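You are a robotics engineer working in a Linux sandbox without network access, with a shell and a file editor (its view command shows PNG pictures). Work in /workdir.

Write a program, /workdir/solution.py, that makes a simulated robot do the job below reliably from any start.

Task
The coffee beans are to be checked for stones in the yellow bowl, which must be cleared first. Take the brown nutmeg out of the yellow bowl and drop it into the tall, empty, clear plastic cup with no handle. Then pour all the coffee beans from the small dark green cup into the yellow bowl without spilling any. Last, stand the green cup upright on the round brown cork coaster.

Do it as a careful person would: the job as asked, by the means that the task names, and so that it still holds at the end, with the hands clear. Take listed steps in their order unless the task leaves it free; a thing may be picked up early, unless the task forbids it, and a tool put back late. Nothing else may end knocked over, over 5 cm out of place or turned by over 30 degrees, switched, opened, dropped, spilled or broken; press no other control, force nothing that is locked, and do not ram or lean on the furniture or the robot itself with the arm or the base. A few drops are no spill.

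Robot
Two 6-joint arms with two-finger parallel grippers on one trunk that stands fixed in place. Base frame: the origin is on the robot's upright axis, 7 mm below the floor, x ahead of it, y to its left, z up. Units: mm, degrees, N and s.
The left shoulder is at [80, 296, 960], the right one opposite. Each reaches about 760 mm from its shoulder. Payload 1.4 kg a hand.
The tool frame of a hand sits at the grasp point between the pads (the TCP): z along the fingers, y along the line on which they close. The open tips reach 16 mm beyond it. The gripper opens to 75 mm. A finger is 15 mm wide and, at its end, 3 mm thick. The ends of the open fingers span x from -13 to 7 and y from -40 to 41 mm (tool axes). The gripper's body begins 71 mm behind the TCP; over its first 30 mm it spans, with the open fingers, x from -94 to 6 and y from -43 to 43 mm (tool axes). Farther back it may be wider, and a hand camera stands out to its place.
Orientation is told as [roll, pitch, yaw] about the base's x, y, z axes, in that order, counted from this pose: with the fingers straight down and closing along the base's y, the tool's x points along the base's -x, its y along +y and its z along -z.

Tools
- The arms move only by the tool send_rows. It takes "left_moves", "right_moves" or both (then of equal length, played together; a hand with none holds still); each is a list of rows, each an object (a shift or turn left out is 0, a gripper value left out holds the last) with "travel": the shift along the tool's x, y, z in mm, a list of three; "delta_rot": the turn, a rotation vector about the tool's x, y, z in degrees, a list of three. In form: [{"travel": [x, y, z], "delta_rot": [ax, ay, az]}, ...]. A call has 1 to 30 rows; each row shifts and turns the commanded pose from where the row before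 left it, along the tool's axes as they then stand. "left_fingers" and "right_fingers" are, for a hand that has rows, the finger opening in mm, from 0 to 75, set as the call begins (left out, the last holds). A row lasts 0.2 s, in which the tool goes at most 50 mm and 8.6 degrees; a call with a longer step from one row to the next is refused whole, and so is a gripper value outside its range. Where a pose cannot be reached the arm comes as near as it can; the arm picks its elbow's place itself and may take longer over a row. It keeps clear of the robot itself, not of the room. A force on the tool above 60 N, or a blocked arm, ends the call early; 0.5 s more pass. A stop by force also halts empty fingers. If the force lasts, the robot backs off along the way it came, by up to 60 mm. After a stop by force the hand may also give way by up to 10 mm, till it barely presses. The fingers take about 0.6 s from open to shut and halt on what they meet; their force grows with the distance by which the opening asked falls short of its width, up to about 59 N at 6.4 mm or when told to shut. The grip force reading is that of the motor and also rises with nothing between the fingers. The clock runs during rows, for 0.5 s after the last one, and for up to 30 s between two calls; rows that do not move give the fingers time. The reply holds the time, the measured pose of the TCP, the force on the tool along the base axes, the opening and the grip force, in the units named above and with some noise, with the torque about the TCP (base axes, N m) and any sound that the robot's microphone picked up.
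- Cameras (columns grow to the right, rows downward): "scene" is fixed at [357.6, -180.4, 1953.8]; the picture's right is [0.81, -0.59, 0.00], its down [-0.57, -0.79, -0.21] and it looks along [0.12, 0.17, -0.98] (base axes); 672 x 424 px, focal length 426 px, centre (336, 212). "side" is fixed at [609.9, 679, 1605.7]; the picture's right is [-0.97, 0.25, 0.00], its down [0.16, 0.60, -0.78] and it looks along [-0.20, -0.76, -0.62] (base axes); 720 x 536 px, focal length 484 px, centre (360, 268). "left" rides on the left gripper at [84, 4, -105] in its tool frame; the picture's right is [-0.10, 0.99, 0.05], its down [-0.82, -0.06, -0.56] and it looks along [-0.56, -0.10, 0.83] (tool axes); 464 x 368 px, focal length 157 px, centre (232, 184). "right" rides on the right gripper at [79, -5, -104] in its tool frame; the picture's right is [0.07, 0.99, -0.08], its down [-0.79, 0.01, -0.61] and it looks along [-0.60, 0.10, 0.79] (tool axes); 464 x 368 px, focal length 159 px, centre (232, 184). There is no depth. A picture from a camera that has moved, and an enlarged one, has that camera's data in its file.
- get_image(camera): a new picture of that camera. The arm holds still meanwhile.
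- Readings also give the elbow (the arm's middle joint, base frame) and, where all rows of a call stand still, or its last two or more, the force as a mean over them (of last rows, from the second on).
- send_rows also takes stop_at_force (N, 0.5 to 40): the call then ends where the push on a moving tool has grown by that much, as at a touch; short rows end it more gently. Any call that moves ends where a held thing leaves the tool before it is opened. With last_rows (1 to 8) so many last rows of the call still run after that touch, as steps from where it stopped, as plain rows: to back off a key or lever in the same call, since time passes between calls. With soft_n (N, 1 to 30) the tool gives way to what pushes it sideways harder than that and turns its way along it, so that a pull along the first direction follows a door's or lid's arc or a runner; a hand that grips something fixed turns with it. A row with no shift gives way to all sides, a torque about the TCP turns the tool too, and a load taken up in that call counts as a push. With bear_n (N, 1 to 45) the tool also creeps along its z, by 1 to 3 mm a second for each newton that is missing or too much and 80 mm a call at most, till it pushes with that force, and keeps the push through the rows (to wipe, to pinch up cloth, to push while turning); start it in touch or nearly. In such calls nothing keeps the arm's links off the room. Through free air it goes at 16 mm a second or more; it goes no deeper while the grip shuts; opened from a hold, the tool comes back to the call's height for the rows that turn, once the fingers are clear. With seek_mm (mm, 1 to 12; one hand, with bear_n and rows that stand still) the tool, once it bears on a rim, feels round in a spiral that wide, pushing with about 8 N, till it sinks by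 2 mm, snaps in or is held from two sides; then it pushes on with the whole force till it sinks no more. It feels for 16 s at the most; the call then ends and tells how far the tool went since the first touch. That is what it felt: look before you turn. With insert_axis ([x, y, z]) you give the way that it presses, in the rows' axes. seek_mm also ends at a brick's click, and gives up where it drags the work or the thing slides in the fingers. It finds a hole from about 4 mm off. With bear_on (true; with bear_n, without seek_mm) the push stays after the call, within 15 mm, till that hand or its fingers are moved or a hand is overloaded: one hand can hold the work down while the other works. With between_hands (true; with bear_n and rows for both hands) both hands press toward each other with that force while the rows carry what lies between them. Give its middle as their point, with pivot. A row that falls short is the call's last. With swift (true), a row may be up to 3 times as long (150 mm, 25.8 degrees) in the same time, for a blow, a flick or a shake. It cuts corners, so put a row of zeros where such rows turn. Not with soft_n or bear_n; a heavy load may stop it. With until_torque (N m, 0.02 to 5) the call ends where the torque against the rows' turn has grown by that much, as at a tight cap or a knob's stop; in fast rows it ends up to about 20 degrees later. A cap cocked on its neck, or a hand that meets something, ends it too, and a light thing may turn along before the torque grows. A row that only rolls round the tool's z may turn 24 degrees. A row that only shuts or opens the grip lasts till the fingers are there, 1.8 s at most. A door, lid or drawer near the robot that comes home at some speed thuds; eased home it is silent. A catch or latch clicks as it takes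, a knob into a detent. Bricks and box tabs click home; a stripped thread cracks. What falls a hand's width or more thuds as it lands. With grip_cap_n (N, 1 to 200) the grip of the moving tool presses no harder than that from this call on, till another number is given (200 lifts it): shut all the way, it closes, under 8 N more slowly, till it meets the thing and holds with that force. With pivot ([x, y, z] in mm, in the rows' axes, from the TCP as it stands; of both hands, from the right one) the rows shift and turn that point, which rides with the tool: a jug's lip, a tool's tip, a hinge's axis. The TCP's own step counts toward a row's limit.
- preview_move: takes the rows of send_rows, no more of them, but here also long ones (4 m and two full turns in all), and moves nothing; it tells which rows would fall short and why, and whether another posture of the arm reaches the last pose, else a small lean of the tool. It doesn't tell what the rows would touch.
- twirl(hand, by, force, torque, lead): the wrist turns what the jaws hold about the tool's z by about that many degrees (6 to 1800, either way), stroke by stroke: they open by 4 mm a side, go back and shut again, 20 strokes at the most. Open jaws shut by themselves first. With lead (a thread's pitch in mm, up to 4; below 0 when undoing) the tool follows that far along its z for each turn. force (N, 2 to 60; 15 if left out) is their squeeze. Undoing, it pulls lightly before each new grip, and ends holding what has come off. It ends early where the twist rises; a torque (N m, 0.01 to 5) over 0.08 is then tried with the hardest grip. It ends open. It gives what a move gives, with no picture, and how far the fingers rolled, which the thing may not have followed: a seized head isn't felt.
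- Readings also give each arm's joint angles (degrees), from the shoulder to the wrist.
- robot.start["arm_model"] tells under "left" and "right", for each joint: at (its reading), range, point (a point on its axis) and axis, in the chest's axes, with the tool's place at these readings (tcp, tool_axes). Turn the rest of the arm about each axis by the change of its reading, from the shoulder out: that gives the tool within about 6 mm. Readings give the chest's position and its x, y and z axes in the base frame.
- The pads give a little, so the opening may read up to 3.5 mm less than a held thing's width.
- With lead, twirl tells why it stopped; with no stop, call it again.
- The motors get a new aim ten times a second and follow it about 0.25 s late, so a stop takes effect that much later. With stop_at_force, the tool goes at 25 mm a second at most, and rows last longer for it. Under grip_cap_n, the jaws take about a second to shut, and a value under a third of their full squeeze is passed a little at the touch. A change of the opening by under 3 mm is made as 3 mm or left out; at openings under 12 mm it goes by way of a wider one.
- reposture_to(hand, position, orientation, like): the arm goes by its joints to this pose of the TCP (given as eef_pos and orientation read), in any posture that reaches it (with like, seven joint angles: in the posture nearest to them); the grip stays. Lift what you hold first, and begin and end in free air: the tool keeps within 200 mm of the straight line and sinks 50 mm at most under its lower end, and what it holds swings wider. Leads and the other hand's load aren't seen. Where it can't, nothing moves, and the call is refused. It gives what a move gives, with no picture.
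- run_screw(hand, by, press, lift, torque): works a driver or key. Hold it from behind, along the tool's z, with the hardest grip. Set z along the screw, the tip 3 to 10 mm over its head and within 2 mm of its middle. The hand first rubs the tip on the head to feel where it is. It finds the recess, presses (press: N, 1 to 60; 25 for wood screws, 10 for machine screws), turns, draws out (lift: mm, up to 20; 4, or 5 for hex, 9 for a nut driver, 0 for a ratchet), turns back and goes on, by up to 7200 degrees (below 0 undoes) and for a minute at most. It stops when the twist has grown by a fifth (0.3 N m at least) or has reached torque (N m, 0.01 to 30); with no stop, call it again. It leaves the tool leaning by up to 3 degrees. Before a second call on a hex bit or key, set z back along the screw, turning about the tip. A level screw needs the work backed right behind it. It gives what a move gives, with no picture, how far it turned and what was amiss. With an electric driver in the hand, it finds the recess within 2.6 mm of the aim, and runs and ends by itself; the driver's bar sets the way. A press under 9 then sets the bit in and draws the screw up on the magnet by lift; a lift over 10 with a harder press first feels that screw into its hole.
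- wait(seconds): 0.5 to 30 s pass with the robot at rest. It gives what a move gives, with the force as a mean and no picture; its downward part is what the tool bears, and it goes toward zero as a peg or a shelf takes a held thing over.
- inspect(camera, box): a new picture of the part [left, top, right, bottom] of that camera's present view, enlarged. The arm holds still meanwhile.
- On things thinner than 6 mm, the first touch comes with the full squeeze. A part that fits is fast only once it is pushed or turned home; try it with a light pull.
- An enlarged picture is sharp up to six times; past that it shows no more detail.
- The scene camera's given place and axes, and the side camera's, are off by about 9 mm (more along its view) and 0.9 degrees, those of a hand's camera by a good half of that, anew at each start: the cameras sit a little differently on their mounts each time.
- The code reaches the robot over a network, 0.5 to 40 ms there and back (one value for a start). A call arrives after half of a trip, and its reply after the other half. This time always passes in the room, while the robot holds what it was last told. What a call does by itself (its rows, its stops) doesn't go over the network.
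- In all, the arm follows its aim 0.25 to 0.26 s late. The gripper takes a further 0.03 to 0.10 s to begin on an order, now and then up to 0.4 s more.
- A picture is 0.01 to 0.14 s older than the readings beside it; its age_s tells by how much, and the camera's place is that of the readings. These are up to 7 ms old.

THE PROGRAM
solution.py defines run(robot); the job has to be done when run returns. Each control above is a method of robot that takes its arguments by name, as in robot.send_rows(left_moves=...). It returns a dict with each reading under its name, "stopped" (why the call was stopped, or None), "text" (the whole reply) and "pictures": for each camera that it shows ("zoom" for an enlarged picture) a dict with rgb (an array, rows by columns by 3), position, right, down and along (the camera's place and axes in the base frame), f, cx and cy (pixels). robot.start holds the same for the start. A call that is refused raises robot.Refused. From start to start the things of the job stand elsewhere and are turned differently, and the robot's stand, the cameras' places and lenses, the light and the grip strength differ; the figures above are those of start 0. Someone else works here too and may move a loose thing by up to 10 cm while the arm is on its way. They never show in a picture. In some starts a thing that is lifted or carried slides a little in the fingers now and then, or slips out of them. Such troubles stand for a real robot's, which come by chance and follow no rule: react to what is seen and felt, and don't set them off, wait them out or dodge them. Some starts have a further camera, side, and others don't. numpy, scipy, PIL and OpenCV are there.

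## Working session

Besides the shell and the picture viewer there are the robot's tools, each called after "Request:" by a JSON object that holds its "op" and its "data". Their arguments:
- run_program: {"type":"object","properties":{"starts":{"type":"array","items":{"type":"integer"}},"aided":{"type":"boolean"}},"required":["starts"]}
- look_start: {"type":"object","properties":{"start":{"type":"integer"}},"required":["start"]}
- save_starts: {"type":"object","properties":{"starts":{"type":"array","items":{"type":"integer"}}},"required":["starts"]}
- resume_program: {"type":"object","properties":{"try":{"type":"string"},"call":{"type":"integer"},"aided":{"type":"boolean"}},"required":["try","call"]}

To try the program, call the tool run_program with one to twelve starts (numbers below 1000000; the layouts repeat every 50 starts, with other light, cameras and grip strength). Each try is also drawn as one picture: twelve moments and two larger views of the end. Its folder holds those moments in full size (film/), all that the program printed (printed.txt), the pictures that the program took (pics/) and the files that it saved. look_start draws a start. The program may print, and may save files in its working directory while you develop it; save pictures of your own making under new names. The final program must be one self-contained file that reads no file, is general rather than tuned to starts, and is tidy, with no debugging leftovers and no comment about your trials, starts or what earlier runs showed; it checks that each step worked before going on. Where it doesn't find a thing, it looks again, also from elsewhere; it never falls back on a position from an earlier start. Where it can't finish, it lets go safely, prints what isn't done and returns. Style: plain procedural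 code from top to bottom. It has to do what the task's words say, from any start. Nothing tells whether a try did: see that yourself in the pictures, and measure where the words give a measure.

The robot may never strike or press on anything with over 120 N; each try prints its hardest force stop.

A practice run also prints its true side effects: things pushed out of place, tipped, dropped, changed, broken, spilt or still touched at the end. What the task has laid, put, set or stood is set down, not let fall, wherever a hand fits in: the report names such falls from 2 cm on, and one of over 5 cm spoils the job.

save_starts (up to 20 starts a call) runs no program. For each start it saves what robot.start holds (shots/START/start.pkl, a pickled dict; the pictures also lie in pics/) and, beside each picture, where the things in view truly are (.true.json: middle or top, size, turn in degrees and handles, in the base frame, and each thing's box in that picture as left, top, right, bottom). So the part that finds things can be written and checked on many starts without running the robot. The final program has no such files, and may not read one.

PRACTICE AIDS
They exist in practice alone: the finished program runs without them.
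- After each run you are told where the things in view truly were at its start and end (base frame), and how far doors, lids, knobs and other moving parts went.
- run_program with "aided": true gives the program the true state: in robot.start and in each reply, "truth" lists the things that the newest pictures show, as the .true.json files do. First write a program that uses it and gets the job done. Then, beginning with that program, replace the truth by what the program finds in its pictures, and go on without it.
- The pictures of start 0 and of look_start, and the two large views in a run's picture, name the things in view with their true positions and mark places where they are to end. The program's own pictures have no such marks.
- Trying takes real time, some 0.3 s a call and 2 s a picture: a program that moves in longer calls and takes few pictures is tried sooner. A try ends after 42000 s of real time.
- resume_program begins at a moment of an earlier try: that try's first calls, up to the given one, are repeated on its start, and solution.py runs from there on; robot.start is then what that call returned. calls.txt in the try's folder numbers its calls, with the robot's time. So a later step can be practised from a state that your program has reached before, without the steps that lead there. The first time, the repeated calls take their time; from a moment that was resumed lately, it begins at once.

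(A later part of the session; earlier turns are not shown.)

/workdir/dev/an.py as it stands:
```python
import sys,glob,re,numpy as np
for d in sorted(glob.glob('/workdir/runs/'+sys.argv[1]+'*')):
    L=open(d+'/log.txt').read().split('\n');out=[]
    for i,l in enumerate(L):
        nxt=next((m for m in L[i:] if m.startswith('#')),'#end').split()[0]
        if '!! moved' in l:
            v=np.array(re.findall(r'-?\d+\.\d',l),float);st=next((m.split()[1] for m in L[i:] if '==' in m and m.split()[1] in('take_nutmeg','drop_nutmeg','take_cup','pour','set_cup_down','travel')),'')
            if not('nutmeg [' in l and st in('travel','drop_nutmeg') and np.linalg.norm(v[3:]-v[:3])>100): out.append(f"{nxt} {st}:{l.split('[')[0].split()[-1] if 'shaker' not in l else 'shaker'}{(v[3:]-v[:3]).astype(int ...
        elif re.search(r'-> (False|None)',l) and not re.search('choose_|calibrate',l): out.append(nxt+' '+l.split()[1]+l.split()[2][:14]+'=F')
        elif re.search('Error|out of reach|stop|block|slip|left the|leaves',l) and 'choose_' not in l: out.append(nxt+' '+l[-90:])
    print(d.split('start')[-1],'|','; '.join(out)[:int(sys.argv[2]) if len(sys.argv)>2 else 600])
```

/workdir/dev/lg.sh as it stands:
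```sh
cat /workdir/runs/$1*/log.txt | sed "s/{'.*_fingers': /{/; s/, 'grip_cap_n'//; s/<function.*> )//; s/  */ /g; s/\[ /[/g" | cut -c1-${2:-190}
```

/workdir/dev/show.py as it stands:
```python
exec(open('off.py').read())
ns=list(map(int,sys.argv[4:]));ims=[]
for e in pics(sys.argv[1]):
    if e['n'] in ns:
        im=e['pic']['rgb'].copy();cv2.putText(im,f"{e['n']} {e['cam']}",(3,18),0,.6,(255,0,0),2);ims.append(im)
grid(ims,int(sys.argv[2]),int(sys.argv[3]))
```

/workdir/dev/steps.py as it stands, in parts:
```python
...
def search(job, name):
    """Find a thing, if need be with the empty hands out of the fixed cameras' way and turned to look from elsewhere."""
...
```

```bash
cd /workdir/dev && python3 an.py 021
```

```text
1000 | #57 nutmeg_in_shaker()=F; #67 find(nutmeg)=F; #100 beans_left()=F
1001 | #78 beans_left()=F
1002 | #72 beans_left()=F
1003 | #47 nutmeg_in_shaker()=F; #57 find(nutmeg)=F; #119 beans_left()=F
1004 | #113 beans_left()=F
1005 | #79 beans_left()=F
1006 | #77 beans_left()=F
1007 | #43 nutmeg_in_shaker()=F; #53 find(nutmeg)=F; #83 beans_left()=F
1009 | #89 beans_left()=F
1010 | #83 beans_left()=F
```

```bash
cd /workdir/dev && cat > an2.py <<'E'
import sys,glob,re,numpy as np
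for d in sorted(glob.glob('/workdir/runs/'+sys.argv[1]+'*')):
    out=[];pos={};w={};held=None;n=0
    for l in open(d+'/log.txt'):
        m=re.match(r'#(\d+)',l)
        if m:n=m[1]
        for nm,v in re.findall(r'(\w+)\([\d.]+\)\[([^\]]*)\]',l):
            v=np.array(v.split(),float)
            if nm in pos and np.linalg.norm(v-pos[nm])>14: out.append(f'#{n} {nm} jump {np.linalg.norm(v-pos[nm]):.0f}')
            pos[nm]=v
        m=re.match(r'#\d+ ([lr]) t\d+ n(\d+) .* e \[([^\]]*)\].* w ([\d.]+) (\d*)',l)
        if m:
            if not m[5] and m[1] in w and abs(w[m[1]]-float(m[4]))>.6: out.append(f'#{n} w{w[m[1]]}>{m[4]}')
            w[m[1]]=float(m[4]);e=np.array(m[3].split(),int)
            if int(m[2])<30 and np.linalg.norm(e)>11: out.append(f'#{n} e{e.tolist()}')
        if '== measure_held_cup () -> True' in l:
            h=np.array(re.search(r'\[([^\]]*)\]',l)[1].split(),float)
            if held is not None and np.linalg.norm(h-held)>5: out.append(f'#{n} slid{(h-held)[[0,2,3,5]].round().astype(int).tolist()}')
            held=h
        if '== take_cup' in l: out.append('take'+l.split('(')[1][0].upper()+('p' if '[-' in l.replace('[ ','[') else 'r'));pos.pop('cup',0)
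        if '== take_nutmeg' in l: pos.pop('nutmeg',0)
        if '== pour (' in l: out.append('pour')
        if '== off_centre' in l and float(l.split()[-2])<100: out.append('off'+l.split()[-2][:-3])
        if 'lower_and' in l: held=None
        if (re.search(r'-> (False|None)',l) and not re.search('choose_|calibrate|beans_left',l)) or 'beans_left () -> True' in l: out.append(f'#{n} '+l.split()[1]+l.split()[2][:14]+'='+l.split('-> ')[1][0])
        if re.search('Error|out of reach|stop|block|slip|left the|leaves|thud|sound',l) and 'choose_' not in l: out.append(f'#{n} '+l[-110:].strip())
    print(d.split('start')[-1],'|','; '.join(out).replace(', ',',')[:int(sys.argv[2]) if len(sys.argv)>2 else 700])
E
python3 an2.py 021
```

```text
1000 | #25 shaker jump 16; #52 #52 r t49 n4 [ 542 -271 1045] e [1 0 0] q [  7  20  74  46 103  12] F 1 w 42.2 42  ['heard: thud']; #56 nutmeg_in_shaker()=F; #66 find(nutmeg)=N; takeLp; #85 w67.7>66.3; pour; #98 w66.3>65.6; takeLr; off3
1001 | #44 #44 r t44 n4 [ 541 -412 1036] e [-1 -2 -1] q [-11  23  71  46  99  13] F 5 w 42.1 42  ['heard: thud']; takeLp; pour; #91 e[3,3,12]; off3
1002 | #15 shaker jump 15; #38 #38 r t37 n4 [ 498 -176 1030] e [-1  0 -1] q [ 20  15  84  43 108  20] F 5 w 42.5 42  ['heard: thud']; takeLp; #66 w67.3>65.9; #69 w65.9>65.2; pour; #70 w65.2>64.4; #78 w64.4>62.6; #79 w62.6>61.6; #81 slid[16,-8,0,0]; off12
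1003 | #9 bowl jump 20; #9 cup jump 19; #9 coaster jump 21; #20 shaker jump 24; #36 shaker jump 79; #42 #42 r t43 n4 [ 635 -277 1040] e [ 1 -2 -3] q [  5  27  75  19 100   7] F 6 w 41.5 42  ['heard: thud']; #46 nutmeg_in_shaker()=F; #56 find(nutmeg)=N; takeLr; takeLp; pour; off2
1004 | #25 shaker jump 18; #47 #47 r t50 n4 [ 443 -538 1041] e [ 0  0 -1] q [-32  14  80  47  92   5] F 0 w 42.2 42  ['heard: thud']; takeRr; takeRp; pour; takeRr; #150 e[5,3,10]; #151 e[5,2,10]; off4
1005 | #43 #43 r t44 n4 [ 491 -248 1030] e [ 0  0 -2] q [ 9 12 85 46 97  6] F 4 w 41.3 42  ['heard: thud']; takeLp; pour; off3
1006 | #42 #42 r t44 n4 [ 445 -276 1036] e [1 0 0] q [  7   1  96  47 105  24] F 5 w 41.6 42  ['heard: thud']; takeLp; #71 w68.0>67.2; pour; #85 e[4,0,14]; off3
1007 | #38 #38 r t40 n4 [ 463 -332 1033] e [ 0 -2  0] q [-3  8 87 51 94  2] F 1 w 42.2 42  ['heard: thud']; #42 nutmeg_in_shaker()=F; #52 find(nutmeg)=N; takeLp; pour; #96 e[3,2,11]; off5
1009 | #53 #53 r t49 n4 [ 559 -258 1043] e [ 0  0 -1] q [  8  23  70  44 102  11] F 0 w 41.6 42  ['heard: thud']; takeLp; pour; off2
1010 | #48 #48 r t46 n4 [ 466 -229 1026] e [-1  0 -1] q [ 13   6  93  44 102  17] F 0 w 42.0 42  ['heard: thud']; takeLp; pour; off6
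```

```bash
cd /workdir/dev && sed -i "s/|thud|sound',l) and 'choose_' not in l/|thud',l) and 'choose_' not in l and ' 42  ' not in l/" an2.py; sh lg.sh 021_start1002 170 | sed -n '/^#60/,$p' | grep -v travel; python3 show.py 021_start1002 3 420 61 65 72 77 81 92
```

```text
(no output)
```

View /workdir/dev/m.png

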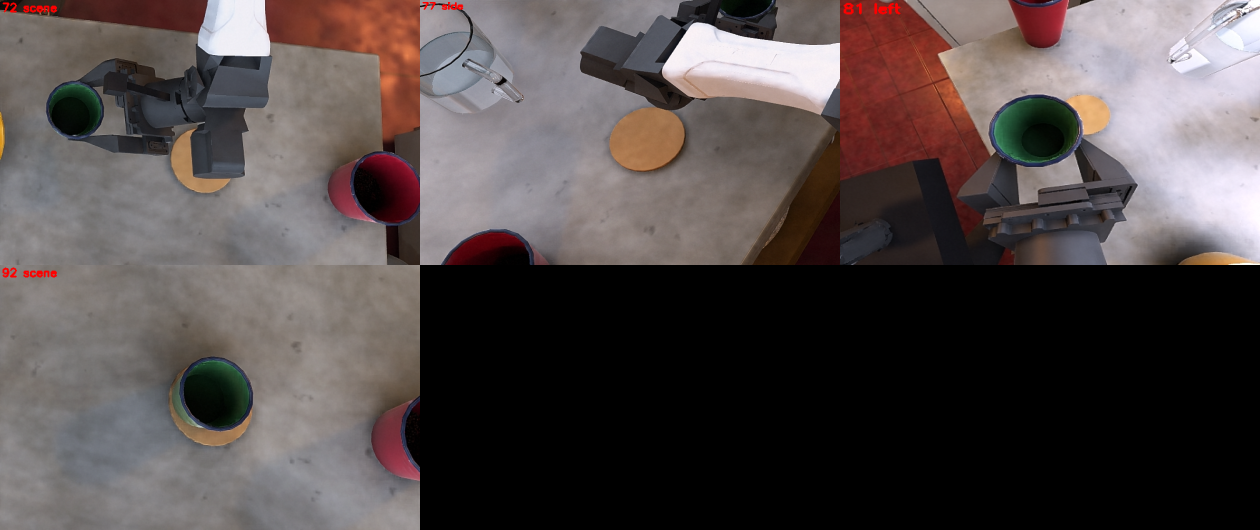

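```bash
cd /workdir/dev && sh lg.sh 021_start1002 170 | sed -n '/^#5[89]/,$p' | grep -v travel | sed 's/ err .*//'; python3 show.py 021_start1002 4 380 60 64 71 82
```

```text
#58 LOOK scene bowl(1.09)[550.5 63.6]x1.000 z 876.7
#59 LOOK left bowl(1.05)[550.5 63.6]x1.000 z 876.6
 == measure_held_cup () -> True [-31.5 0. 40.2 39.4 0. -41.1] 0.1s
 == approach (left,bowl,f) -> {cost:76.32,start:([588.5 68.2 1018.2],arr),poses:list91} 1.7s
#61 l t65 n2 [582 72 999] e [0 1 -4] q [9 42 66 32 48 80] F 7 w 67.3 
#62 l t67 n8 [574 70 1001] e [-1 0 -3] q [11 38 68 30 55 55] F 7 w 67.3 
#63 LOOK scene bowl(1.20)[550.6 63.6]x1.001 z 876.7
#64 LOOK left bowl(1.06)[550.8 63.4]x1.000 z 876.8
 == shift_seen (left,bowl) -> 2.73 0.2s
#65 l t74 n30 [559 66 983] e [26 -6 -25] q [20 23 99 -4 77 21] F 7 w 67.3 
#66 l t81 n30 [537 70 1005] e [5 -2 -3] q [22 18 128 -58 83 16] F 8 w 65.9 
#67 l t83 n10 [532 72 1010] e [-1 0 3] q [22 19 130 -65 83 15] F 1 w 65.9 
#68 l t87 n18 [576 69 1011] e [1 1 5] q [12 38 67 30 55 53] F 2 w 65.9 
#69 l t93 n25 [582 69 1033] e [0 0 3] q [9 42 60 38 48 80] F 5 w 65.2 
 == pour () -> True 2.3s
#70 l t98 n19 [481 240 986] e [0 0 1] q [-12 26 90 60 44 94] F 2 w 64.4 
 == beans_left () -> False 0.4s
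 == pour_beans () -> True 5.0s
#72 LOOK scene z 876.8
#73 LOOK scene bowl(0.99)[549.4 63.5]x1.001 z 876.8
#74 LOOK scene bowl(0.98)[549.8 63.8]x1.001 z 876.8
#75 LOOK scene bowl(0.99)[550.1 63.9]x1.001 z 876.8
#76 LOOK scene bowl(0.99)[549.8 64.1]x1.001 z 876.9
#77 LOOK side coaster(1.35)[498.9 421.5]x0.979 z 876.8
 == find (coaster) -> . 0.9s
#78 l t106 n30 [222 358 961] e [-186 -35 -24] q [-8 5 111 84 98 -13] F 2 w 62.6 
#79 l t111 n23 [409 391 985] e [1 -1 0] q [9 12 107 58 132 -91] F 2 w 61.6 
#80 LOOK scene coaster(0.98)[499.2 421.7]x0.980 z 876.7
#81 LOOK left coaster(1.00)[499. 421.7]x0.979 z 876.7
 == measure_held_cup () -> True [-15. 0. 32. 39.8 0. -40.8] 0.1s
 == approach (left,coaster,f) -> {cost:25.02,goal:([498. 410.1 916.1],arr),start:([411.3 386.1 956.1],arr)} 0.7s
#83 l t114 n7 [488 412 936] e [0 -1 0] q [5 35 86 57 133 -90] F 6 w 61.6 
#84 l t115 n5 [489 414 920] e [1 0 2] q [4 37 87 54 134 -90] F 2 w 61.6 
#85 l t116 n2 [490 414 920] e [1 0 6] q [4 37 88 54 134 -90] F 2 w 61.6 
#86 l t117 n3 [489 414 920] e [1 0 6] q [4 37 88 54 134 -90] F 1 w 74.9 75 
#87 l t119 n7 [486 379 959] e [-1 0 -1] q [9 36 80 67 134 -83] F 5 w 74.9 
#88 l t120 n3 [486 371 1002] e [0 -1 0] q [10 35 71 78 134 -81] F 5 w 74.9 
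#89 LOOK left cup(0.92)[497.9 414.6]x1.002 z 876.7
 == lower_and_let_go (6.00) -> True 0.2s
 == set_cup_down () -> True 0.9s
#90 l t126 n23 [270 299 1100] e [0 0 0] q [0 -22 95 80 90 0] F 2 w 74.9 
#91 LOOK scene cup(0.96)[498.3 412. ]x1.001 z 876.7
 == find (cup) -> . 0.2s
#92 LOOK scene cup(0.90)[498.6 412.2]x1.001 z 876.7
 == off_centre () -> 12.04 0.2s
 == stand_cup () -> True 2.4s
```

View /workdir/dev/m.png

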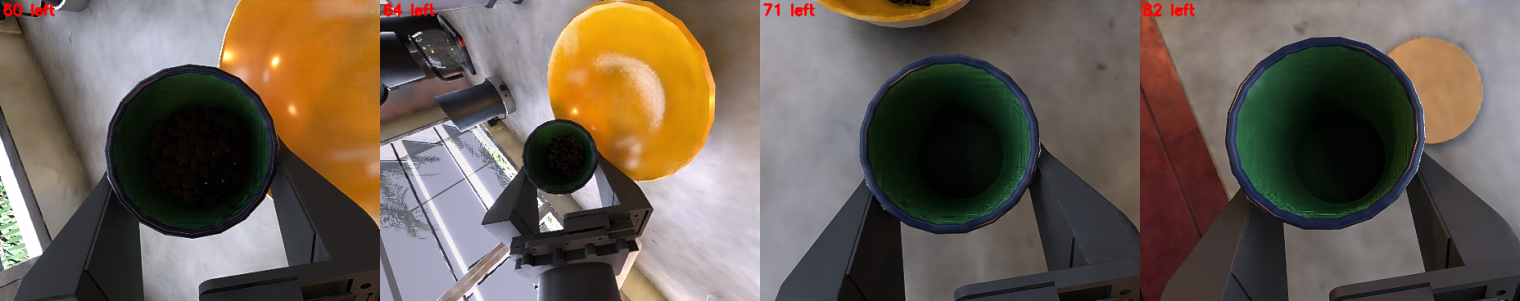

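Request:
{"op": "run_program", "data": {"starts": [1011,1013,1014,1015,1017,1018,1019,1020,1021,1022,1023,1024]}}

```text
start 1011: the program ran to its end; ended at 240 s after 381 calls; force stops 0; side effects: none; picture: runs/022_start1011/film.png
truly, at the start (base frame, mm): nutmeg middle [649.0, -94.0, 893.0], turned -87.0 degrees; shaker cup middle [513.0, -283.0, 955.0], turned 108.0 degrees; coffee bean cup middle [663.0, 77.0, 913.0], turned -62.0 degrees; yellow bowl middle [649.0, -94.0, 911.0], turned -87.0 degrees; coaster middle [518.0, 264.0, 883.0], turned -142.0 degrees; plate middle [540.0, 370.0, 668.0], turned -46.0 degrees; plate middle [540.0, 370.0, 662.0], turned 43.0 degrees; plate middle [540.0, 370.0, 656.0], turned -120.0 degrees; plate middle [540.0, 371.0, 650.0], turned -22.0 degrees; plate middle [540.0, 370.0, 644.0], turned 131.0 degrees; tall glass middle [502.0, 165.0, 648.0], turned -17.0 degrees; plate middle [540.0, 371.0, 639.0], turned -97.0 degrees; plate middle [540.0, 371.0, 633.0], turned 12.0 degrees; plate middle [540.0, 371.0, 628.0], turned -142.0 degrees; coffee tin middle [616.0, 475.0, 926.0], turned -69.0 degrees; glass middle [464.0, -124.0, 628.0], turned 61.0 degrees
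truly, at the end (base frame, mm): nutmeg middle [519.0, -284.0, 893.0], turned -155.0 degrees; shaker cup middle [513.0, -283.0, 955.0], turned 108.0 degrees; coffee bean cup middle [504.0, 123.0, 913.0], turned -51.0 degrees; yellow bowl middle [649.0, -94.0, 911.0], turned -87.0 degrees; coaster middle [518.0, 264.0, 883.0], turned -142.0 degrees; microwave door middle [365.0, -667.0, 1106.0], turned to 0.0 degrees (shut 0.0, open 100.0); microwave time dial middle [114.0, -656.0, 1111.0], turned to -0.0 degrees (shut 0.0, open 330.0); microwave stop button middle [137.0, -664.0, 1015.0], slid to -0.0 (shut 0.0, open 2.0); microwave start button middle [93.0, -666.0, 1015.0], slid to -0.0 (shut 0.0, open 2.0); coffee tin middle [616.0, 475.0, 926.0], turned -69.0 degrees
truly, parts that move: microwave stop button slides from 0 (shut) to 2 (open) mm: -0 at the start, -0 to -0 on the way, -0 at the end; microwave door turns from 0 (shut) to 100 (open) degrees: 0 at the start, 0 to 0 on the way, 0 at the end; microwave start button slides from 0 (shut) to 2 (open) mm: -0 at the start, -0 to -0 on the way, -0 at the end; microwave time dial turns from 0 (shut) to 330 (open) degrees: -0 at the start, -0 to -0 on the way, -0 at the end; milk frother switch slides from 0 (shut) to 16 (open) mm: 0 at the start, 0 to 0 on the way, 0 at the end; coffee maker switch slides from 0 (shut) to 16 (open) mm: 0 at the start, 0 to 0 on the way, 0 at the end
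Not done: standing the green cup on the coaster

start 1013: the program ran to its end; ended at 106 s after 203 calls; force stops 0; side effects: shaker cup tipped; yellow bowl was pushed out of place; shaker cup was pushed out of place; yellow bowl is still touched; picture: runs/022_start1013/film.png
truly, at the start (base frame, mm): nutmeg middle [576.0, 3.0, 884.0], turned -92.0 degrees; shaker cup middle [514.0, -233.0, 947.0], turned -49.0 degrees; coffee bean cup middle [551.0, 158.0, 905.0], turned 87.0 degrees; yellow bowl middle [576.0, 3.0, 903.0], turned -92.0 degrees; coaster middle [595.0, 279.0, 875.0], turned 118.0 degrees; tall glass middle [451.0, 227.0, 639.0], turned -58.0 degrees; glass middle [460.0, -273.0, 620.0], turned 109.0 degrees; ramekin middle [433.0, -394.0, 595.0], turned -83.0 degrees; glass middle [431.0, -172.0, 620.0], turned 93.0 degrees; plate middle [538.0, 378.0, 659.0], turned -51.0 degrees; plate middle [538.0, 378.0, 654.0], turned 38.0 degrees; plate middle [537.0, 378.0, 648.0], turned -125.0 degrees; plate middle [538.0, 379.0, 642.0], turned -27.0 degrees; plate middle [537.0, 378.0, 636.0], turned 126.0 degrees; plate middle [538.0, 378.0, 630.0], turned -102.0 degrees; plate middle [538.0, 378.0, 625.0], turned 7.0 degrees
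truly, at the end (base frame, mm): nutmeg middle [524.0, 137.0, 906.0], turned -31.0 degrees; shaker cup middle [629.0, -170.0, 915.0], turned 12.0 degrees; coffee bean cup middle [529.0, 252.0, 905.0], turned 105.0 degrees; yellow bowl middle [538.0, 130.0, 935.0], turned -35.0 degrees; coaster middle [598.0, 281.0, 875.0], turned 118.0 degrees; tall glass middle [493.0, 70.0, 639.0], turned -2.0 degrees; glass middle [437.0, -8.0, 620.0], turned -54.0 degrees; tall glass middle [451.0, 227.0, 639.0], turned -58.0 degrees; glass middle [497.0, -83.0, 620.0], turned 36.0 degrees; kitchen roll middle [932.0, 205.0, 1002.0], turned -92.0 degrees; clear jug middle [784.0, 410.0, 947.0], turned 178.0 degrees; plate middle [538.0, 378.0, 659.0], turned -51.0 degrees; plate middle [538.0, 378.0, 654.0], turned 38.0 degrees; milk frother switch middle [738.0, -327.0, 891.0], slid to 0.0 (shut 0.0, open 16.0); plate middle [537.0, 378.0, 648.0], turned -125.0 degrees
truly, parts that move: milk frother switch slides from 0 (shut) to 16 (open) mm: 0 at the start, 0 to 0 on the way, 0 at the end; microwave door turns from 0 (shut) to 100 (open) degrees: 0 at the start, 0 to 0 on the way, 0 at the end; coffee maker switch slides from 0 (shut) to 16 (open) mm: 0 at the start, 0 to 0 on the way, 0 at the end
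Not done: moving the nutmeg from the bowl into the tall clear cup; pouring the beans into the bowl; standing the green cup on the coaster

start 1014: the program ran to its end; ended at 120 s after 86 calls; force stops 0; side effects: none; picture: runs/022_start1014/film.png
truly, at the start (base frame, mm): nutmeg middle [548.0, -49.0, 900.0], turned -97.0 degrees; shaker cup middle [456.0, -330.0, 962.0], turned -147.0 degrees; coffee bean cup middle [594.0, 220.0, 920.0], turned 174.0 degrees; yellow bowl middle [548.0, -49.0, 918.0], turned -97.0 degrees; coaster middle [472.0, 320.0, 890.0], turned 53.0 degrees; microwave door middle [184.0, -682.0, 1113.0], turned to 0.0 degrees (shut 0.0, open 100.0); microwave start button middle [-83.0, -633.0, 1021.0], slid to -0.0 (shut 0.0, open 2.0); coffee tin middle [617.0, 517.0, 932.0], turned -79.0 degrees; microwave turntable middle [152.0, -875.0, 1026.0], turned to 0.0 degrees (shut 0.0, open 90.0); plate middle [542.0, 308.0, 675.0], turned -56.0 degrees; plate middle [541.0, 308.0, 669.0], turned 33.0 degrees; plate middle [541.0, 307.0, 663.0], turned -131.0 degrees; ramekin middle [368.0, -452.0, 610.0], turned -89.0 degrees; toaster oven door middle [166.0, -731.0, 1376.0], turned to -0.0 degrees (shut 0.0, open 88.0); plate middle [542.0, 308.0, 657.0], turned -32.0 degrees
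truly, at the end (base frame, mm): nutmeg middle [455.0, -324.0, 900.0], turned -87.0 degrees; shaker cup middle [456.0, -330.0, 962.0], turned -147.0 degrees; coffee bean cup middle [470.0, 314.0, 926.0], turned 177.0 degrees; yellow bowl middle [548.0, -49.0, 918.0], turned -97.0 degrees; coaster middle [472.0, 320.0, 890.0], turned 53.0 degrees; microwave door middle [184.0, -682.0, 1113.0], turned to 0.0 degrees (shut 0.0, open 100.0); coffee tin middle [617.0, 517.0, 932.0], turned -79.0 degrees
truly, parts that move: microwave door turns from 0 (shut) to 100 (open) degrees: 0 at the start, 0 to 0 on the way, 0 at the end; microwave start button slides from 0 (shut) to 2 (open) mm: -0 at the start, -0 to -0 on the way, -0 at the end; microwave turntable turns from 0 (shut) to 90 (open) degrees: 0 at the start, 0 to 0 on the way, 0 at the end; toaster oven door turns from 0 (shut) to 88 (open) degrees: -0 at the start, -0 to -0 on the way, -0 at the end; milk frother switch slides from 0 (shut) to 16 (open) mm: 0 at the start, 0 to 0 on the way, 0 at the end; coffee maker switch slides from 0 (shut) to 16 (open) mm: 0 at the start, 0 to 0 on the way, 0 at the end

start 1015: the program ran to its end; ended at 128 s after 87 calls; force stops 0; side effects: none; picture: runs/022_start1015/film.png
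truly, at the start (base frame, mm): nutmeg middle [554.0, -69.0, 889.0], turned -96.0 degrees; shaker cup middle [500.0, -339.0, 951.0], turned 71.0 degrees; coffee bean cup middle [444.0, 115.0, 909.0], turned 36.0 degrees; yellow bowl middle [554.0, -69.0, 907.0], turned -96.0 degrees; coaster middle [627.0, 332.0, 879.0], turned 89.0 degrees; glass middle [419.0, -331.0, 624.0], turned 105.0 degrees; glass middle [436.0, -241.0, 624.0], turned 99.0 degrees; plate middle [544.0, 313.0, 663.0], turned -55.0 degrees; plate middle [544.0, 313.0, 658.0], turned 34.0 degrees; ramekin middle [383.0, -450.0, 599.0], turned -88.0 degrees; tall glass middle [446.0, 140.0, 644.0], turned 12.0 degrees; plate middle [544.0, 313.0, 652.0], turned -130.0 degrees; plate middle [544.0, 313.0, 646.0], turned -31.0 degrees; glass middle [445.0, -151.0, 624.0], turned 61.0 degrees; plate middle [543.0, 313.0, 640.0], turned 122.0 degrees; plate middle [544.0, 313.0, 635.0], turned -106.0 degrees
truly, at the end (base frame, mm): nutmeg middle [514.0, -341.0, 894.0], turned -6.0 degrees; shaker cup middle [500.0, -339.0, 951.0], turned 71.0 degrees; coffee bean cup middle [634.0, 336.0, 915.0], turned -152.0 degrees; yellow bowl middle [554.0, -69.0, 907.0], turned -96.0 degrees; coaster middle [631.0, 332.0, 879.0], turned 90.0 degrees; microwave door middle [203.0, -683.0, 1102.0], turned to 0.0 degrees (shut 0.0, open 100.0); coffee tin middle [614.0, 498.0, 921.0], turned -79.0 degrees
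truly, parts that move: milk frother switch slides from 0 (shut) to 16 (open) mm: 0 at the start, 0 to 0 on the way, 0 at the end; microwave door turns from 0 (shut) to 100 (open) degrees: 0 at the start, 0 to 0 on the way, 0 at the end; coffee maker switch slides from 0 (shut) to 16 (open) mm: 0 at the start, 0 to 0 on the way, 0 at the end

start 1017: the program ran to its end; ended at 156 s after 126 calls; force stops 0; side effects: none; picture: runs/022_start1017/film.png
truly, at the start (base frame, mm): nutmeg middle [510.0, -159.0, 900.0], turned -91.0 degrees; shaker cup middle [476.0, -319.0, 962.0], turned 104.0 degrees; coffee bean cup middle [645.0, -1.0, 920.0], turned -13.0 degrees; yellow bowl middle [510.0, -159.0, 918.0], turned -91.0 degrees; coaster middle [431.0, 130.0, 890.0], turned 35.0 degrees; microwave door middle [220.0, -640.0, 1113.0], turned to 0.0 degrees (shut 0.0, open 100.0); coffee tin middle [516.0, 411.0, 933.0], turned -73.0 degrees; microwave stop button middle [-7.0, -621.0, 1022.0], slid to -0.0 (shut 0.0, open 2.0); microwave time dial middle [-29.0, -612.0, 1118.0], turned to -0.0 degrees (shut 0.0, open 330.0); microwave turntable middle [209.0, -835.0, 1026.0], turned to 0.0 degrees (shut 0.0, open 90.0); plate middle [466.0, 383.0, 675.0], turned -50.0 degrees; plate middle [466.0, 383.0, 670.0], turned 40.0 degrees; plate middle [466.0, 383.0, 663.0], turned -124.0 degrees; toaster oven door middle [207.0, -691.0, 1376.0], turned to -0.0 degrees (shut 0.0, open 88.0); plate middle [466.0, 384.0, 657.0], turned -26.0 degrees; tall glass middle [413.0, 181.0, 655.0], turned -21.0 degrees
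truly, at the end (base frame, mm): nutmeg middle [477.0, -310.0, 902.0], turned -171.0 degrees; shaker cup middle [476.0, -319.0, 962.0], turned 103.0 degrees; coffee bean cup middle [433.0, 134.0, 926.0], turned 15.0 degrees; yellow bowl middle [510.0, -159.0, 918.0], turned -91.0 degrees; coaster middle [432.0, 128.0, 890.0], turned 35.0 degrees; coffee tin middle [516.0, 411.0, 933.0], turned -73.0 degrees; microwave door middle [220.0, -640.0, 1113.0], turned to 0.0 degrees (shut 0.0, open 100.0); microwave stop button middle [-7.0, -621.0, 1022.0], slid to -0.0 (shut 0.0, open 2.0); microwave time dial middle [-29.0, -612.0, 1118.0], turned to -0.0 degrees (shut 0.0, open 330.0)
truly, parts that move: microwave door turns from 0 (shut) to 100 (open) degrees: 0 at the start, 0 to 0 on the way, 0 at the end; microwave stop button slides from 0 (shut) to 2 (open) mm: -0 at the start, -0 to -0 on the way, -0 at the end; microwave time dial turns from 0 (shut) to 330 (open) degrees: -0 at the start, -0 to -0 on the way, -0 at the end; microwave turntable turns from 0 (shut) to 90 (open) degrees: 0 at the start, 0 to 0 on the way, 0 at the end; toaster oven door turns from 0 (shut) to 88 (open) degrees: -0 at the start, -0 to -0 on the way, -0 at the end; milk frother switch slides from 0 (shut) to 16 (open) mm: 0 at the start, 0 to 0 on the way, 0 at the end; milk frother whisk turns from 0 (shut) to 360 (open) degrees: 0 at the start, 0 to 0 on the way, 0 at the end; coffee maker switch slides from 0 (shut) to 16 (open) mm: 0 at the start, 0 to 0 on the way, 0 at the end

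start 1018: the program ran to its end; ended at 118 s after 89 calls; force stops 0; side effects: none; picture: runs/022_start1018/film.png
truly, at the start (base frame, mm): nutmeg middle [504.0, 30.0, 885.0], turned -90.0 degrees; shaker cup middle [439.0, -285.0, 947.0], turned -30.0 degrees; coffee bean cup middle [366.0, 157.0, 904.0], turned -125.0 degrees; yellow bowl middle [504.0, 30.0, 902.0], turned -90.0 degrees; coaster middle [473.0, 295.0, 875.0], turned 136.0 degrees; microwave door middle [220.0, -629.0, 1098.0], turned to 0.0 degrees (shut 0.0, open 100.0); coffee tin middle [504.0, 600.0, 917.0], turned -73.0 degrees; plate middle [454.0, 397.0, 659.0], turned -49.0 degrees; tall glass middle [357.0, 204.0, 639.0], turned -9.0 degrees; plate middle [453.0, 397.0, 636.0], turned 128.0 degrees; clear jug middle [699.0, 437.0, 947.0], turned 180.0 degrees
truly, at the end (base frame, mm): nutmeg middle [445.0, -292.0, 885.0], turned -114.0 degrees; shaker cup middle [439.0, -285.0, 947.0], turned -30.0 degrees; coffee bean cup middle [472.0, 293.0, 910.0], turned -105.0 degrees; yellow bowl middle [504.0, 34.0, 902.0], turned -90.0 degrees; coaster middle [473.0, 295.0, 875.0], turned 136.0 degrees; microwave door middle [220.0, -629.0, 1098.0], turned to 0.0 degrees (shut 0.0, open 100.0); coffee tin middle [504.0, 600.0, 917.0], turned -73.0 degrees
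truly, parts that move: microwave door turns from 0 (shut) to 100 (open) degrees: 0 at the start, 0 to 0 on the way, 0 at the end; milk frother switch slides from 0 (shut) to 16 (open) mm: 0 at the start, 0 to 0 on the way, 0 at the end; coffee maker switch slides from 0 (shut) to 16 (open) mm: 0 at the start, 0 to 0 on the way, 0 at the end

start 1019: the program ran to its end; ended at 125 s after 94 calls; force stops 0; side effects: none; picture: runs/022_start1019/film.png
truly, at the start (base frame, mm): nutmeg middle [509.0, -89.0, 891.0], turned -93.0 degrees; shaker cup middle [406.0, -308.0, 953.0], turned 39.0 degrees; coffee bean cup middle [500.0, 159.0, 910.0], turned 130.0 degrees; yellow bowl middle [509.0, -89.0, 909.0], turned -93.0 degrees; coaster middle [419.0, 362.0, 881.0], turned -84.0 degrees; microwave door middle [193.0, -669.0, 1104.0], turned to 0.0 degrees (shut 0.0, open 100.0); coffee tin middle [540.0, 480.0, 923.0], turned -76.0 degrees; plate middle [482.0, 343.0, 665.0], turned -52.0 degrees; plate middle [482.0, 343.0, 660.0], turned 37.0 degrees; plate middle [482.0, 342.0, 654.0], turned -127.0 degrees; plate middle [482.0, 343.0, 648.0], turned -28.0 degrees; plate middle [482.0, 342.0, 642.0], turned 125.0 degrees; plate middle [482.0, 343.0, 636.0], turned -104.0 degrees; plate middle [482.0, 343.0, 631.0], turned 6.0 degrees; tall glass middle [432.0, 161.0, 645.0], turned -2.0 degrees; plate middle [482.0, 343.0, 625.0], turned -149.0 degrees
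truly, at the end (base frame, mm): nutmeg middle [419.0, -309.0, 891.0], turned -117.0 degrees; shaker cup middle [406.0, -308.0, 953.0], turned 39.0 degrees; coffee bean cup middle [422.0, 364.0, 917.0], turned 166.0 degrees; yellow bowl middle [509.0, -89.0, 909.0], turned -93.0 degrees; coaster middle [420.0, 362.0, 881.0], turned -84.0 degrees; coffee tin middle [540.0, 480.0, 923.0], turned -76.0 degrees; microwave door middle [193.0, -669.0, 1104.0], turned to 0.0 degrees (shut 0.0, open 100.0)
truly, parts that move: microwave door turns from 0 (shut) to 100 (open) degrees: 0 at the start, 0 to 0 on the way, 0 at the end; milk frother switch slides from 0 (shut) to 16 (open) mm: 0 at the start, 0 to 0 on the way, 0 at the end; coffee maker switch slides from 0 (shut) to 16 (open) mm: 0 at the start, 0 to 0 on the way, 0 at the end

start 1020: the program ran to its end; ended at 132 s after 103 calls; force stops 0; side effects: none; picture: runs/022_start1020/film.png
truly, at the start (base frame, mm): nutmeg middle [582.0, -112.0, 892.0], turned -86.0 degrees; shaker cup middle [448.0, -301.0, 954.0], turned -39.0 degrees; coffee bean cup middle [491.0, 24.0, 912.0], turned -28.0 degrees; yellow bowl middle [582.0, -112.0, 910.0], turned -86.0 degrees; coaster middle [599.0, 224.0, 882.0], turned -125.0 degrees; coffee tin middle [543.0, 457.0, 924.0], turned -69.0 degrees; glass middle [461.0, -329.0, 627.0], turned 121.0 degrees; glass middle [497.0, -419.0, 627.0], turned 115.0 degrees; plate middle [508.0, 237.0, 666.0], turned -45.0 degrees; plate middle [508.0, 237.0, 661.0], turned 44.0 degrees; plate middle [508.0, 237.0, 655.0], turned -120.0 degrees; plate middle [508.0, 238.0, 649.0], turned -21.0 degrees; plate middle [507.0, 237.0, 643.0], turned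 132.0 degrees; plate middle [508.0, 237.0, 638.0], turned -96.0 degrees; ramekin middle [481.0, -542.0, 602.0], turned -78.0 degrees; plate middle [508.0, 237.0, 632.0], turned 13.0 degrees
truly, at the end (base frame, mm): nutmeg middle [515.0, -330.0, 892.0], turned -128.0 degrees; shaker cup middle [496.0, -329.0, 954.0], turned -38.0 degrees; coffee bean cup middle [597.0, 221.0, 918.0], turned 128.0 degrees; yellow bowl middle [582.0, -112.0, 910.0], turned -86.0 degrees; coaster middle [599.0, 224.0, 882.0], turned -125.0 degrees; coffee tin middle [543.0, 457.0, 924.0], turned -69.0 degrees
truly, parts that move: milk frother switch slides from 0 (shut) to 16 (open) mm: 0 at the start, 0 to 0 on the way, 0 at the end

start 1021: the program ran to its end; ended at 130 s after 114 calls; force stops 0; side effects: none; picture: runs/022_start1021/film.png
truly, at the start (base frame, mm): nutmeg middle [555.0, -64.0, 902.0], turned -85.0 degrees; shaker cup middle [561.0, -240.0, 964.0], turned -131.0 degrees; coffee bean cup middle [565.0, 207.0, 922.0], turned 149.0 degrees; yellow bowl middle [555.0, -64.0, 920.0], turned -85.0 degrees; coaster middle [431.0, 278.0, 892.0], turned -135.0 degrees; coffee tin middle [509.0, 504.0, 935.0], turned -68.0 degrees; tall glass middle [469.0, 228.0, 657.0], turned -22.0 degrees; plate middle [517.0, 405.0, 677.0], turned -45.0 degrees; plate middle [516.0, 405.0, 671.0], turned 45.0 degrees; plate middle [516.0, 405.0, 665.0], turned -119.0 degrees; plate middle [516.0, 405.0, 659.0], turned -21.0 degrees; glass middle [501.0, -268.0, 637.0], turned 99.0 degrees; plate middle [516.0, 405.0, 653.0], turned 132.0 degrees; plate middle [516.0, 405.0, 648.0], turned -96.0 degrees; tall glass middle [468.0, 132.0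, 657.0], turned 71.0 degrees; plate middle [516.0, 405.0, 642.0], turned 14.0 degrees
truly, at the end (base frame, mm): shaker cup middle [549.0, -339.0, 964.0], turned -132.0 degrees; coffee bean cup middle [433.0, 278.0, 928.0], turned 168.0 degrees; yellow bowl middle [556.0, -62.0, 920.0], turned -85.0 degrees; coaster middle [431.0, 278.0, 892.0], turned -135.0 degrees; microwave door middle [366.0, -637.0, 1115.0], turned to 0.0 degrees (shut 0.0, open 100.0); coffee tin middle [509.0, 504.0, 935.0], turned -68.0 degrees; microwave time dial middle [115.0, -632.0, 1120.0], turned to -0.0 degrees (shut 0.0, open 330.0); microwave stop button middle [138.0, -639.0, 1024.0], slid to -0.0 (shut 0.0, open 2.0); microwave start button middle [94.0, -642.0, 1024.0], slid to -0.0 (shut 0.0, open 2.0)
truly, parts that move: microwave stop button slides from 0 (shut) to 2 (open) mm: -0 at the start, -0 to -0 on the way, -0 at the end; microwave door turns from 0 (shut) to 100 (open) degrees: 0 at the start, 0 to 0 on the way, 0 at the end; microwave start button slides from 0 (shut) to 2 (open) mm: -0 at the start, -0 to -0 on the way, -0 at the end; microwave time dial turns from 0 (shut) to 330 (open) degrees: -0 at the start, -0 to -0 on the way, -0 at the end; milk frother switch slides from 0 (shut) to 16 (open) mm: 0 at the start, 0 to 0 on the way, 0 at the end; coffee maker switch slides from 0 (shut) to 16 (open) mm: 0 at the start, 0 to 0 on the way, 0 at the end

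start 1022: the program ran to its end; ended at 152 s after 116 calls; force stops 0; side effects: none; picture: runs/022_start1022/film.png
truly, at the start (base frame, mm): nutmeg middle [600.0, -11.0, 893.0], turned -85.0 degrees; shaker cup middle [543.0, -248.0, 955.0], turned 163.0 degrees; coffee bean cup middle [705.0, 190.0, 913.0], turned 124.0 degrees; yellow bowl middle [600.0, -11.0, 911.0], turned -85.0 degrees; coaster middle [466.0, 294.0, 883.0], turned -53.0 degrees; tall glass middle [450.0, 242.0, 647.0], turned -41.0 degrees; plate middle [512.0, 408.0, 667.0], turned -44.0 degrees; plate middle [511.0, 408.0, 662.0], turned 46.0 degrees; plate middle [511.0, 407.0, 656.0], turned -118.0 degrees; plate middle [511.0, 408.0, 650.0], turned -20.0 degrees; plate middle [511.0, 407.0, 644.0], turned 133.0 degrees; plate middle [512.0, 408.0, 638.0], turned -95.0 degrees; plate middle [512.0, 408.0, 633.0], turned 14.0 degrees; glass middle [515.0, -248.0, 628.0], turned 116.0 degrees; plate middle [511.0, 408.0, 627.0], turned -140.0 degrees; ramekin middle [502.0, -372.0, 603.0], turned -76.0 degrees
truly, at the end (base frame, mm): nutmeg middle [547.0, -245.0, 893.0], turned -105.0 degrees; shaker cup middle [543.0, -248.0, 955.0], turned 163.0 degrees; coffee bean cup middle [466.0, 296.0, 919.0], turned 138.0 degrees; yellow bowl middle [600.0, -11.0, 911.0], turned -85.0 degrees; coaster middle [468.0, 295.0, 883.0], turned -53.0 degrees; microwave door middle [372.0, -636.0, 1106.0], turned to 0.0 degrees (shut 0.0, open 100.0); microwave time dial middle [121.0, -633.0, 1110.0], turned to -0.0 degrees (shut 0.0, open 330.0); coffee tin middle [548.0, 557.0, 925.0], turned -67.0 degrees
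truly, parts that move: microwave door turns from 0 (shut) to 100 (open) degrees: 0 at the start, 0 to 0 on the way, 0 at the end; microwave time dial turns from 0 (shut) to 330 (open) degrees: -0 at the start, -0 to -0 on the way, -0 at the end; milk frother switch slides from 0 (shut) to 16 (open) mm: 0 at the start, 0 to 0 on the way, 0 at the end; coffee maker switch slides from 0 (shut) to 16 (open) mm: 0 at the start, 0 to 0 on the way, 0 at the end

start 1023: the program ran to its end; ended at 127 s after 102 calls; force stops 0; side effects: none; picture: runs/022_start1023/film.png
truly, at the start (base frame, mm): nutmeg middle [545.0, -34.0, 893.0], turned -96.0 degrees; shaker cup middle [527.0, -268.0, 955.0], turned -170.0 degrees; coffee bean cup middle [462.0, 189.0, 913.0], turned -67.0 degrees; yellow bowl middle [545.0, -34.0, 911.0], turned -96.0 degrees; coaster middle [631.0, 221.0, 883.0], turned -97.0 degrees; microwave door middle [189.0, -664.0, 1106.0], turned to 0.0 degrees (shut 0.0, open 100.0); microwave stop button middle [-36.0, -622.0, 1014.0], slid to -0.0 (shut 0.0, open 2.0); coffee tin middle [608.0, 532.0, 925.0], turned -79.0 degrees; microwave turntable middle [158.0, -857.0, 1018.0], turned to 0.0 degrees (shut 0.0, open 90.0); toaster oven door middle [171.0, -713.0, 1369.0], turned to -0.0 degrees (shut 0.0, open 88.0); plate middle [535.0, 330.0, 667.0], turned -56.0 degrees; plate middle [535.0, 330.0, 662.0], turned 34.0 degrees; plate middle [535.0, 330.0, 656.0], turned -130.0 degrees; plate middle [535.0, 330.0, 650.0], turned -32.0 degrees; plate middle [534.0, 330.0, 644.0], turned 121.0 degrees; tall glass middle [452.0, 148.0, 648.0], turned -13.0 degrees
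truly, at the end (base frame, mm): nutmeg middle [528.0, -247.0, 894.0], turned -68.0 degrees; shaker cup middle [527.0, -268.0, 955.0], turned -170.0 degrees; coffee bean cup middle [630.0, 224.0, 919.0], turned -38.0 degrees; yellow bowl middle [545.0, -34.0, 911.0], turned -96.0 degrees; coaster middle [632.0, 221.0, 883.0], turned -97.0 degrees; microwave door middle [189.0, -664.0, 1106.0], turned to 0.0 degrees (shut 0.0, open 100.0); coffee tin middle [608.0, 532.0, 925.0], turned -79.0 degrees
truly, parts that move: microwave door turns from 0 (shut) to 100 (open) degrees: 0 at the start, 0 to 0 on the way, 0 at the end; microwave stop button slides from 0 (shut) to 2 (open) mm: -0 at the start, -0 to -0 on the way, -0 at the end; microwave turntable turns from 0 (shut) to 90 (open) degrees: 0 at the start, 0 to 0 on the way, 0 at the end; toaster oven door turns from 0 (shut) to 88 (open) degrees: -0 at the start, -0 to -0 on the way, -0 at the end; milk frother switch slides from 0 (shut) to 16 (open) mm: 0 at the start, 0 to 0 on the way, 0 at the end; coffee maker switch slides from 0 (shut) to 16 (open) mm: 0 at the start, 0 to 0 on the way, 0 at the end

start 1024: the program ran to its end; ended at 137 s after 101 calls; force stops 0; side effects: none; picture: runs/022_start1024/film.png
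truly, at the start (base frame, mm): nutmeg middle [567.0, 30.0, 890.0], turned -86.0 degrees; shaker cup middle [509.0, -261.0, 952.0], turned -41.0 degrees; coffee bean cup middle [605.0, 206.0, 910.0], turned 34.0 degrees; yellow bowl middle [567.0, 30.0, 908.0], turned -86.0 degrees; coaster middle [614.0, 334.0, 880.0], turned 166.0 degrees; tall glass middle [455.0, 241.0, 645.0], turned 7.0 degrees; plate middle [493.0, 415.0, 664.0], turned -46.0 degrees; plate middle [492.0, 415.0, 659.0], turned 44.0 degrees; plate middle [492.0, 415.0, 653.0], turned -120.0 degrees; tall glass middle [413.0, 129.0, 645.0], turned 74.0 degrees; plate middle [493.0, 415.0, 647.0], turned -22.0 degrees; glass middle [477.0, -241.0, 625.0], turned 114.0 degrees; plate middle [492.0, 415.0, 641.0], turned 131.0 degrees; ramekin middle [461.0, -364.0, 600.0], turned -78.0 degrees; plate middle [493.0, 415.0, 635.0], turned -97.0 degrees; plate middle [493.0, 415.0, 630.0], turned 13.0 degrees
truly, at the end (base frame, mm): nutmeg middle [526.0, -273.0, 891.0], turned 71.0 degrees; shaker cup middle [509.0, -261.0, 952.0], turned -41.0 degrees; coffee bean cup middle [621.0, 333.0, 916.0], turned 172.0 degrees; yellow bowl middle [567.0, 29.0, 908.0], turned -86.0 degrees; coaster middle [615.0, 334.0, 880.0], turned 167.0 degrees; microwave door middle [323.0, -624.0, 1103.0], turned to 0.0 degrees (shut 0.0, open 100.0); microwave time dial middle [72.0, -614.0, 1107.0], turned to -0.0 degrees (shut 0.0, open 330.0); microwave stop button middle [95.0, -622.0, 1011.0], slid to -0.0 (shut 0.0, open 2.0); microwave start button middle [51.0, -624.0, 1011.0], slid to -0.0 (shut 0.0, open 2.0); coffee tin middle [531.0, 599.0, 922.0], turned -69.0 degrees
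truly, parts that move: microwave door turns from 0 (shut) to 100 (open) degrees: 0 at the start, 0 to 0 on the way, 0 at the end; microwave stop button slides from 0 (shut) to 2 (open) mm: -0 at the start, -0 to -0 on the way, -0 at the end; microwave start button slides from 0 (shut) to 2 (open) mm: -0 at the start, -0 to -0 on the way, -0 at the end; microwave time dial turns from 0 (shut) to 330 (open) degrees: -0 at the start, -0 to -0 on the way, -0 at the end; milk frother switch slides from 0 (shut) to 16 (open) mm: 0 at the start, 0 to 0 on the way, 0 at the end; coffee maker switch slides from 0 (shut) to 16 (open) mm: 0 at the start, 0 to 0 on the way, 0 at the end
```

```bash
cd /workdir/dev && python3 an2.py 022
```

```text
1011 | #51 nutmeg_in_shaker()=F; #61 find(nutmeg)=N; takeLr; takeLp; pour; #135 find(coaster)=N; #150 find(coaster)=N; #150 approach(left,coaster,=N; #150 set_cup_down()=F; #162 find(coaster)=N; #177 find(coaster)=N; #177 approach(left,coaster,=N; #177 set_cup_down()=F; #189 find(coaster)=N; #204 find(coaster)=N; #204 approach(left,coaster,=N; #204 set_cup_down()=F; #216 find(coaster)=N; #231 find(coaster)=N; #231 approach(left,coaster,=N; #231 set_cup_down()=F; #243 find(coaster)=N; #258 find(coaster)=N; #258 approach(left,coaster,=N; #258 set_cup_down()=F; #270 find(coaster)=N; #285 find(coaster)=N; #285 approach(left,coaster,=N; #285 set_cup_down()=F; #297 find(coaster)=N; #312 find(coaster)=N; 
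1013 | #26 bowl jump 21; #27 nutmeg jump 15; #28 e[5,-1,15]; #29 e[2,-1,13]; #30 bowl jump 65; #31 cup jump 18; #33 e[4,2,11]; #34 e[15,11,35]; #35 w11.2>10.0; #35 e[-7,-6,-14]; #36 e[-7,-6,-21]; #37 e[-8,-6,-20]; #39 cup jump 31; #49 find(shaker)=N; #61 shaker jump 166; #62 e[-10,-4,-31]; #76 find(shaker)=N; #76 approach(right,shaker,=N; #88 find(shaker)=N; #100 find(shaker)=N; #113 find(shaker)=N; #126 find(shaker)=N; #126 drop_nutmeg(right)=F; #127 e[-6,-7,-28]; #128 cup jump 20; #142 e[-8,-10,-29]; #143 e[-8,-10,-29]; #143 clear_bowl()=F; #144 e[-8,-10,-29]; #158 bowl jump 24; #159 e[-8,-10,-30]; #163 cup jump 15; #173 find(bowl)=N; #173 approach(right,bowl,f)=N; #174 e[-10,-9,-33]; #188 find(b
1014 | #9 bowl jump 21; #9 cup jump 23; #9 coaster jump 25; #15 shaker jump 27; #55 w67.1>67.8; takeLp; #57 w67.8>66.0; #69 w65.4>63.8; pour; #75 slid[9,-6,0,0]; off4
1015 | #9 coaster jump 15; #15 shaker jump 16; takeLp; #57 w68.0>67.0; #61 w67.0>66.2; #66 w65.9>64.8; #68 w64.8>64.1; pour; #76 slid[2,-5,0,0]; off8
1017 | #9 bowl jump 19; #9 cup jump 18; #9 coaster jump 22; #15 shaker jump 23; #25 cup jump 43; #34 cup jump 42; takeLr; takeLp; pour; off9
1018 | takeLp; #58 w65.6>64.7; #68 w64.2>63.6; #69 w63.6>62.9; #70 w62.9>61.8; pour; #76 slid[13,-12,0,0]; #78 w61.8>60.4; off1
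1019 | #14 coaster jump 17; takeLp; pour; off4
1020 | #15 shaker jump 17; #31 shaker jump 53; #41 nutmeg_in_shaker()=F; #51 find(nutmeg)=N; takeLp; #68 w65.4>63.9; #80 w63.9>62.2; pour; #90 w62.2>61.2; #92 slid[12,-12,0,0]; off2
1021 | #9 cup jump 15; #9 coaster jump 15; #15 shaker jump 18; #47 shaker jump 94; #49 shaker jump 26; #57 nutmeg_in_shaker()=F; #67 find(nutmeg)=N; takeLp; #84 w68.4>69.3; #92 w69.3>67.8; pour; #101 w67.8>66.9; off10
1022 | takeLr; takeLp; pour; off3
1023 | #14 cup jump 31; #14 coaster jump 32; #19 bowl jump 39; #20 shaker jump 39; #46 nutmeg_in_shaker()=F; #56 find(nutmeg)=N; takeLp; #81 w68.0>67.1; #85 w67.1>65.8; pour; off5
1024 | takeLp; pour; off11
```

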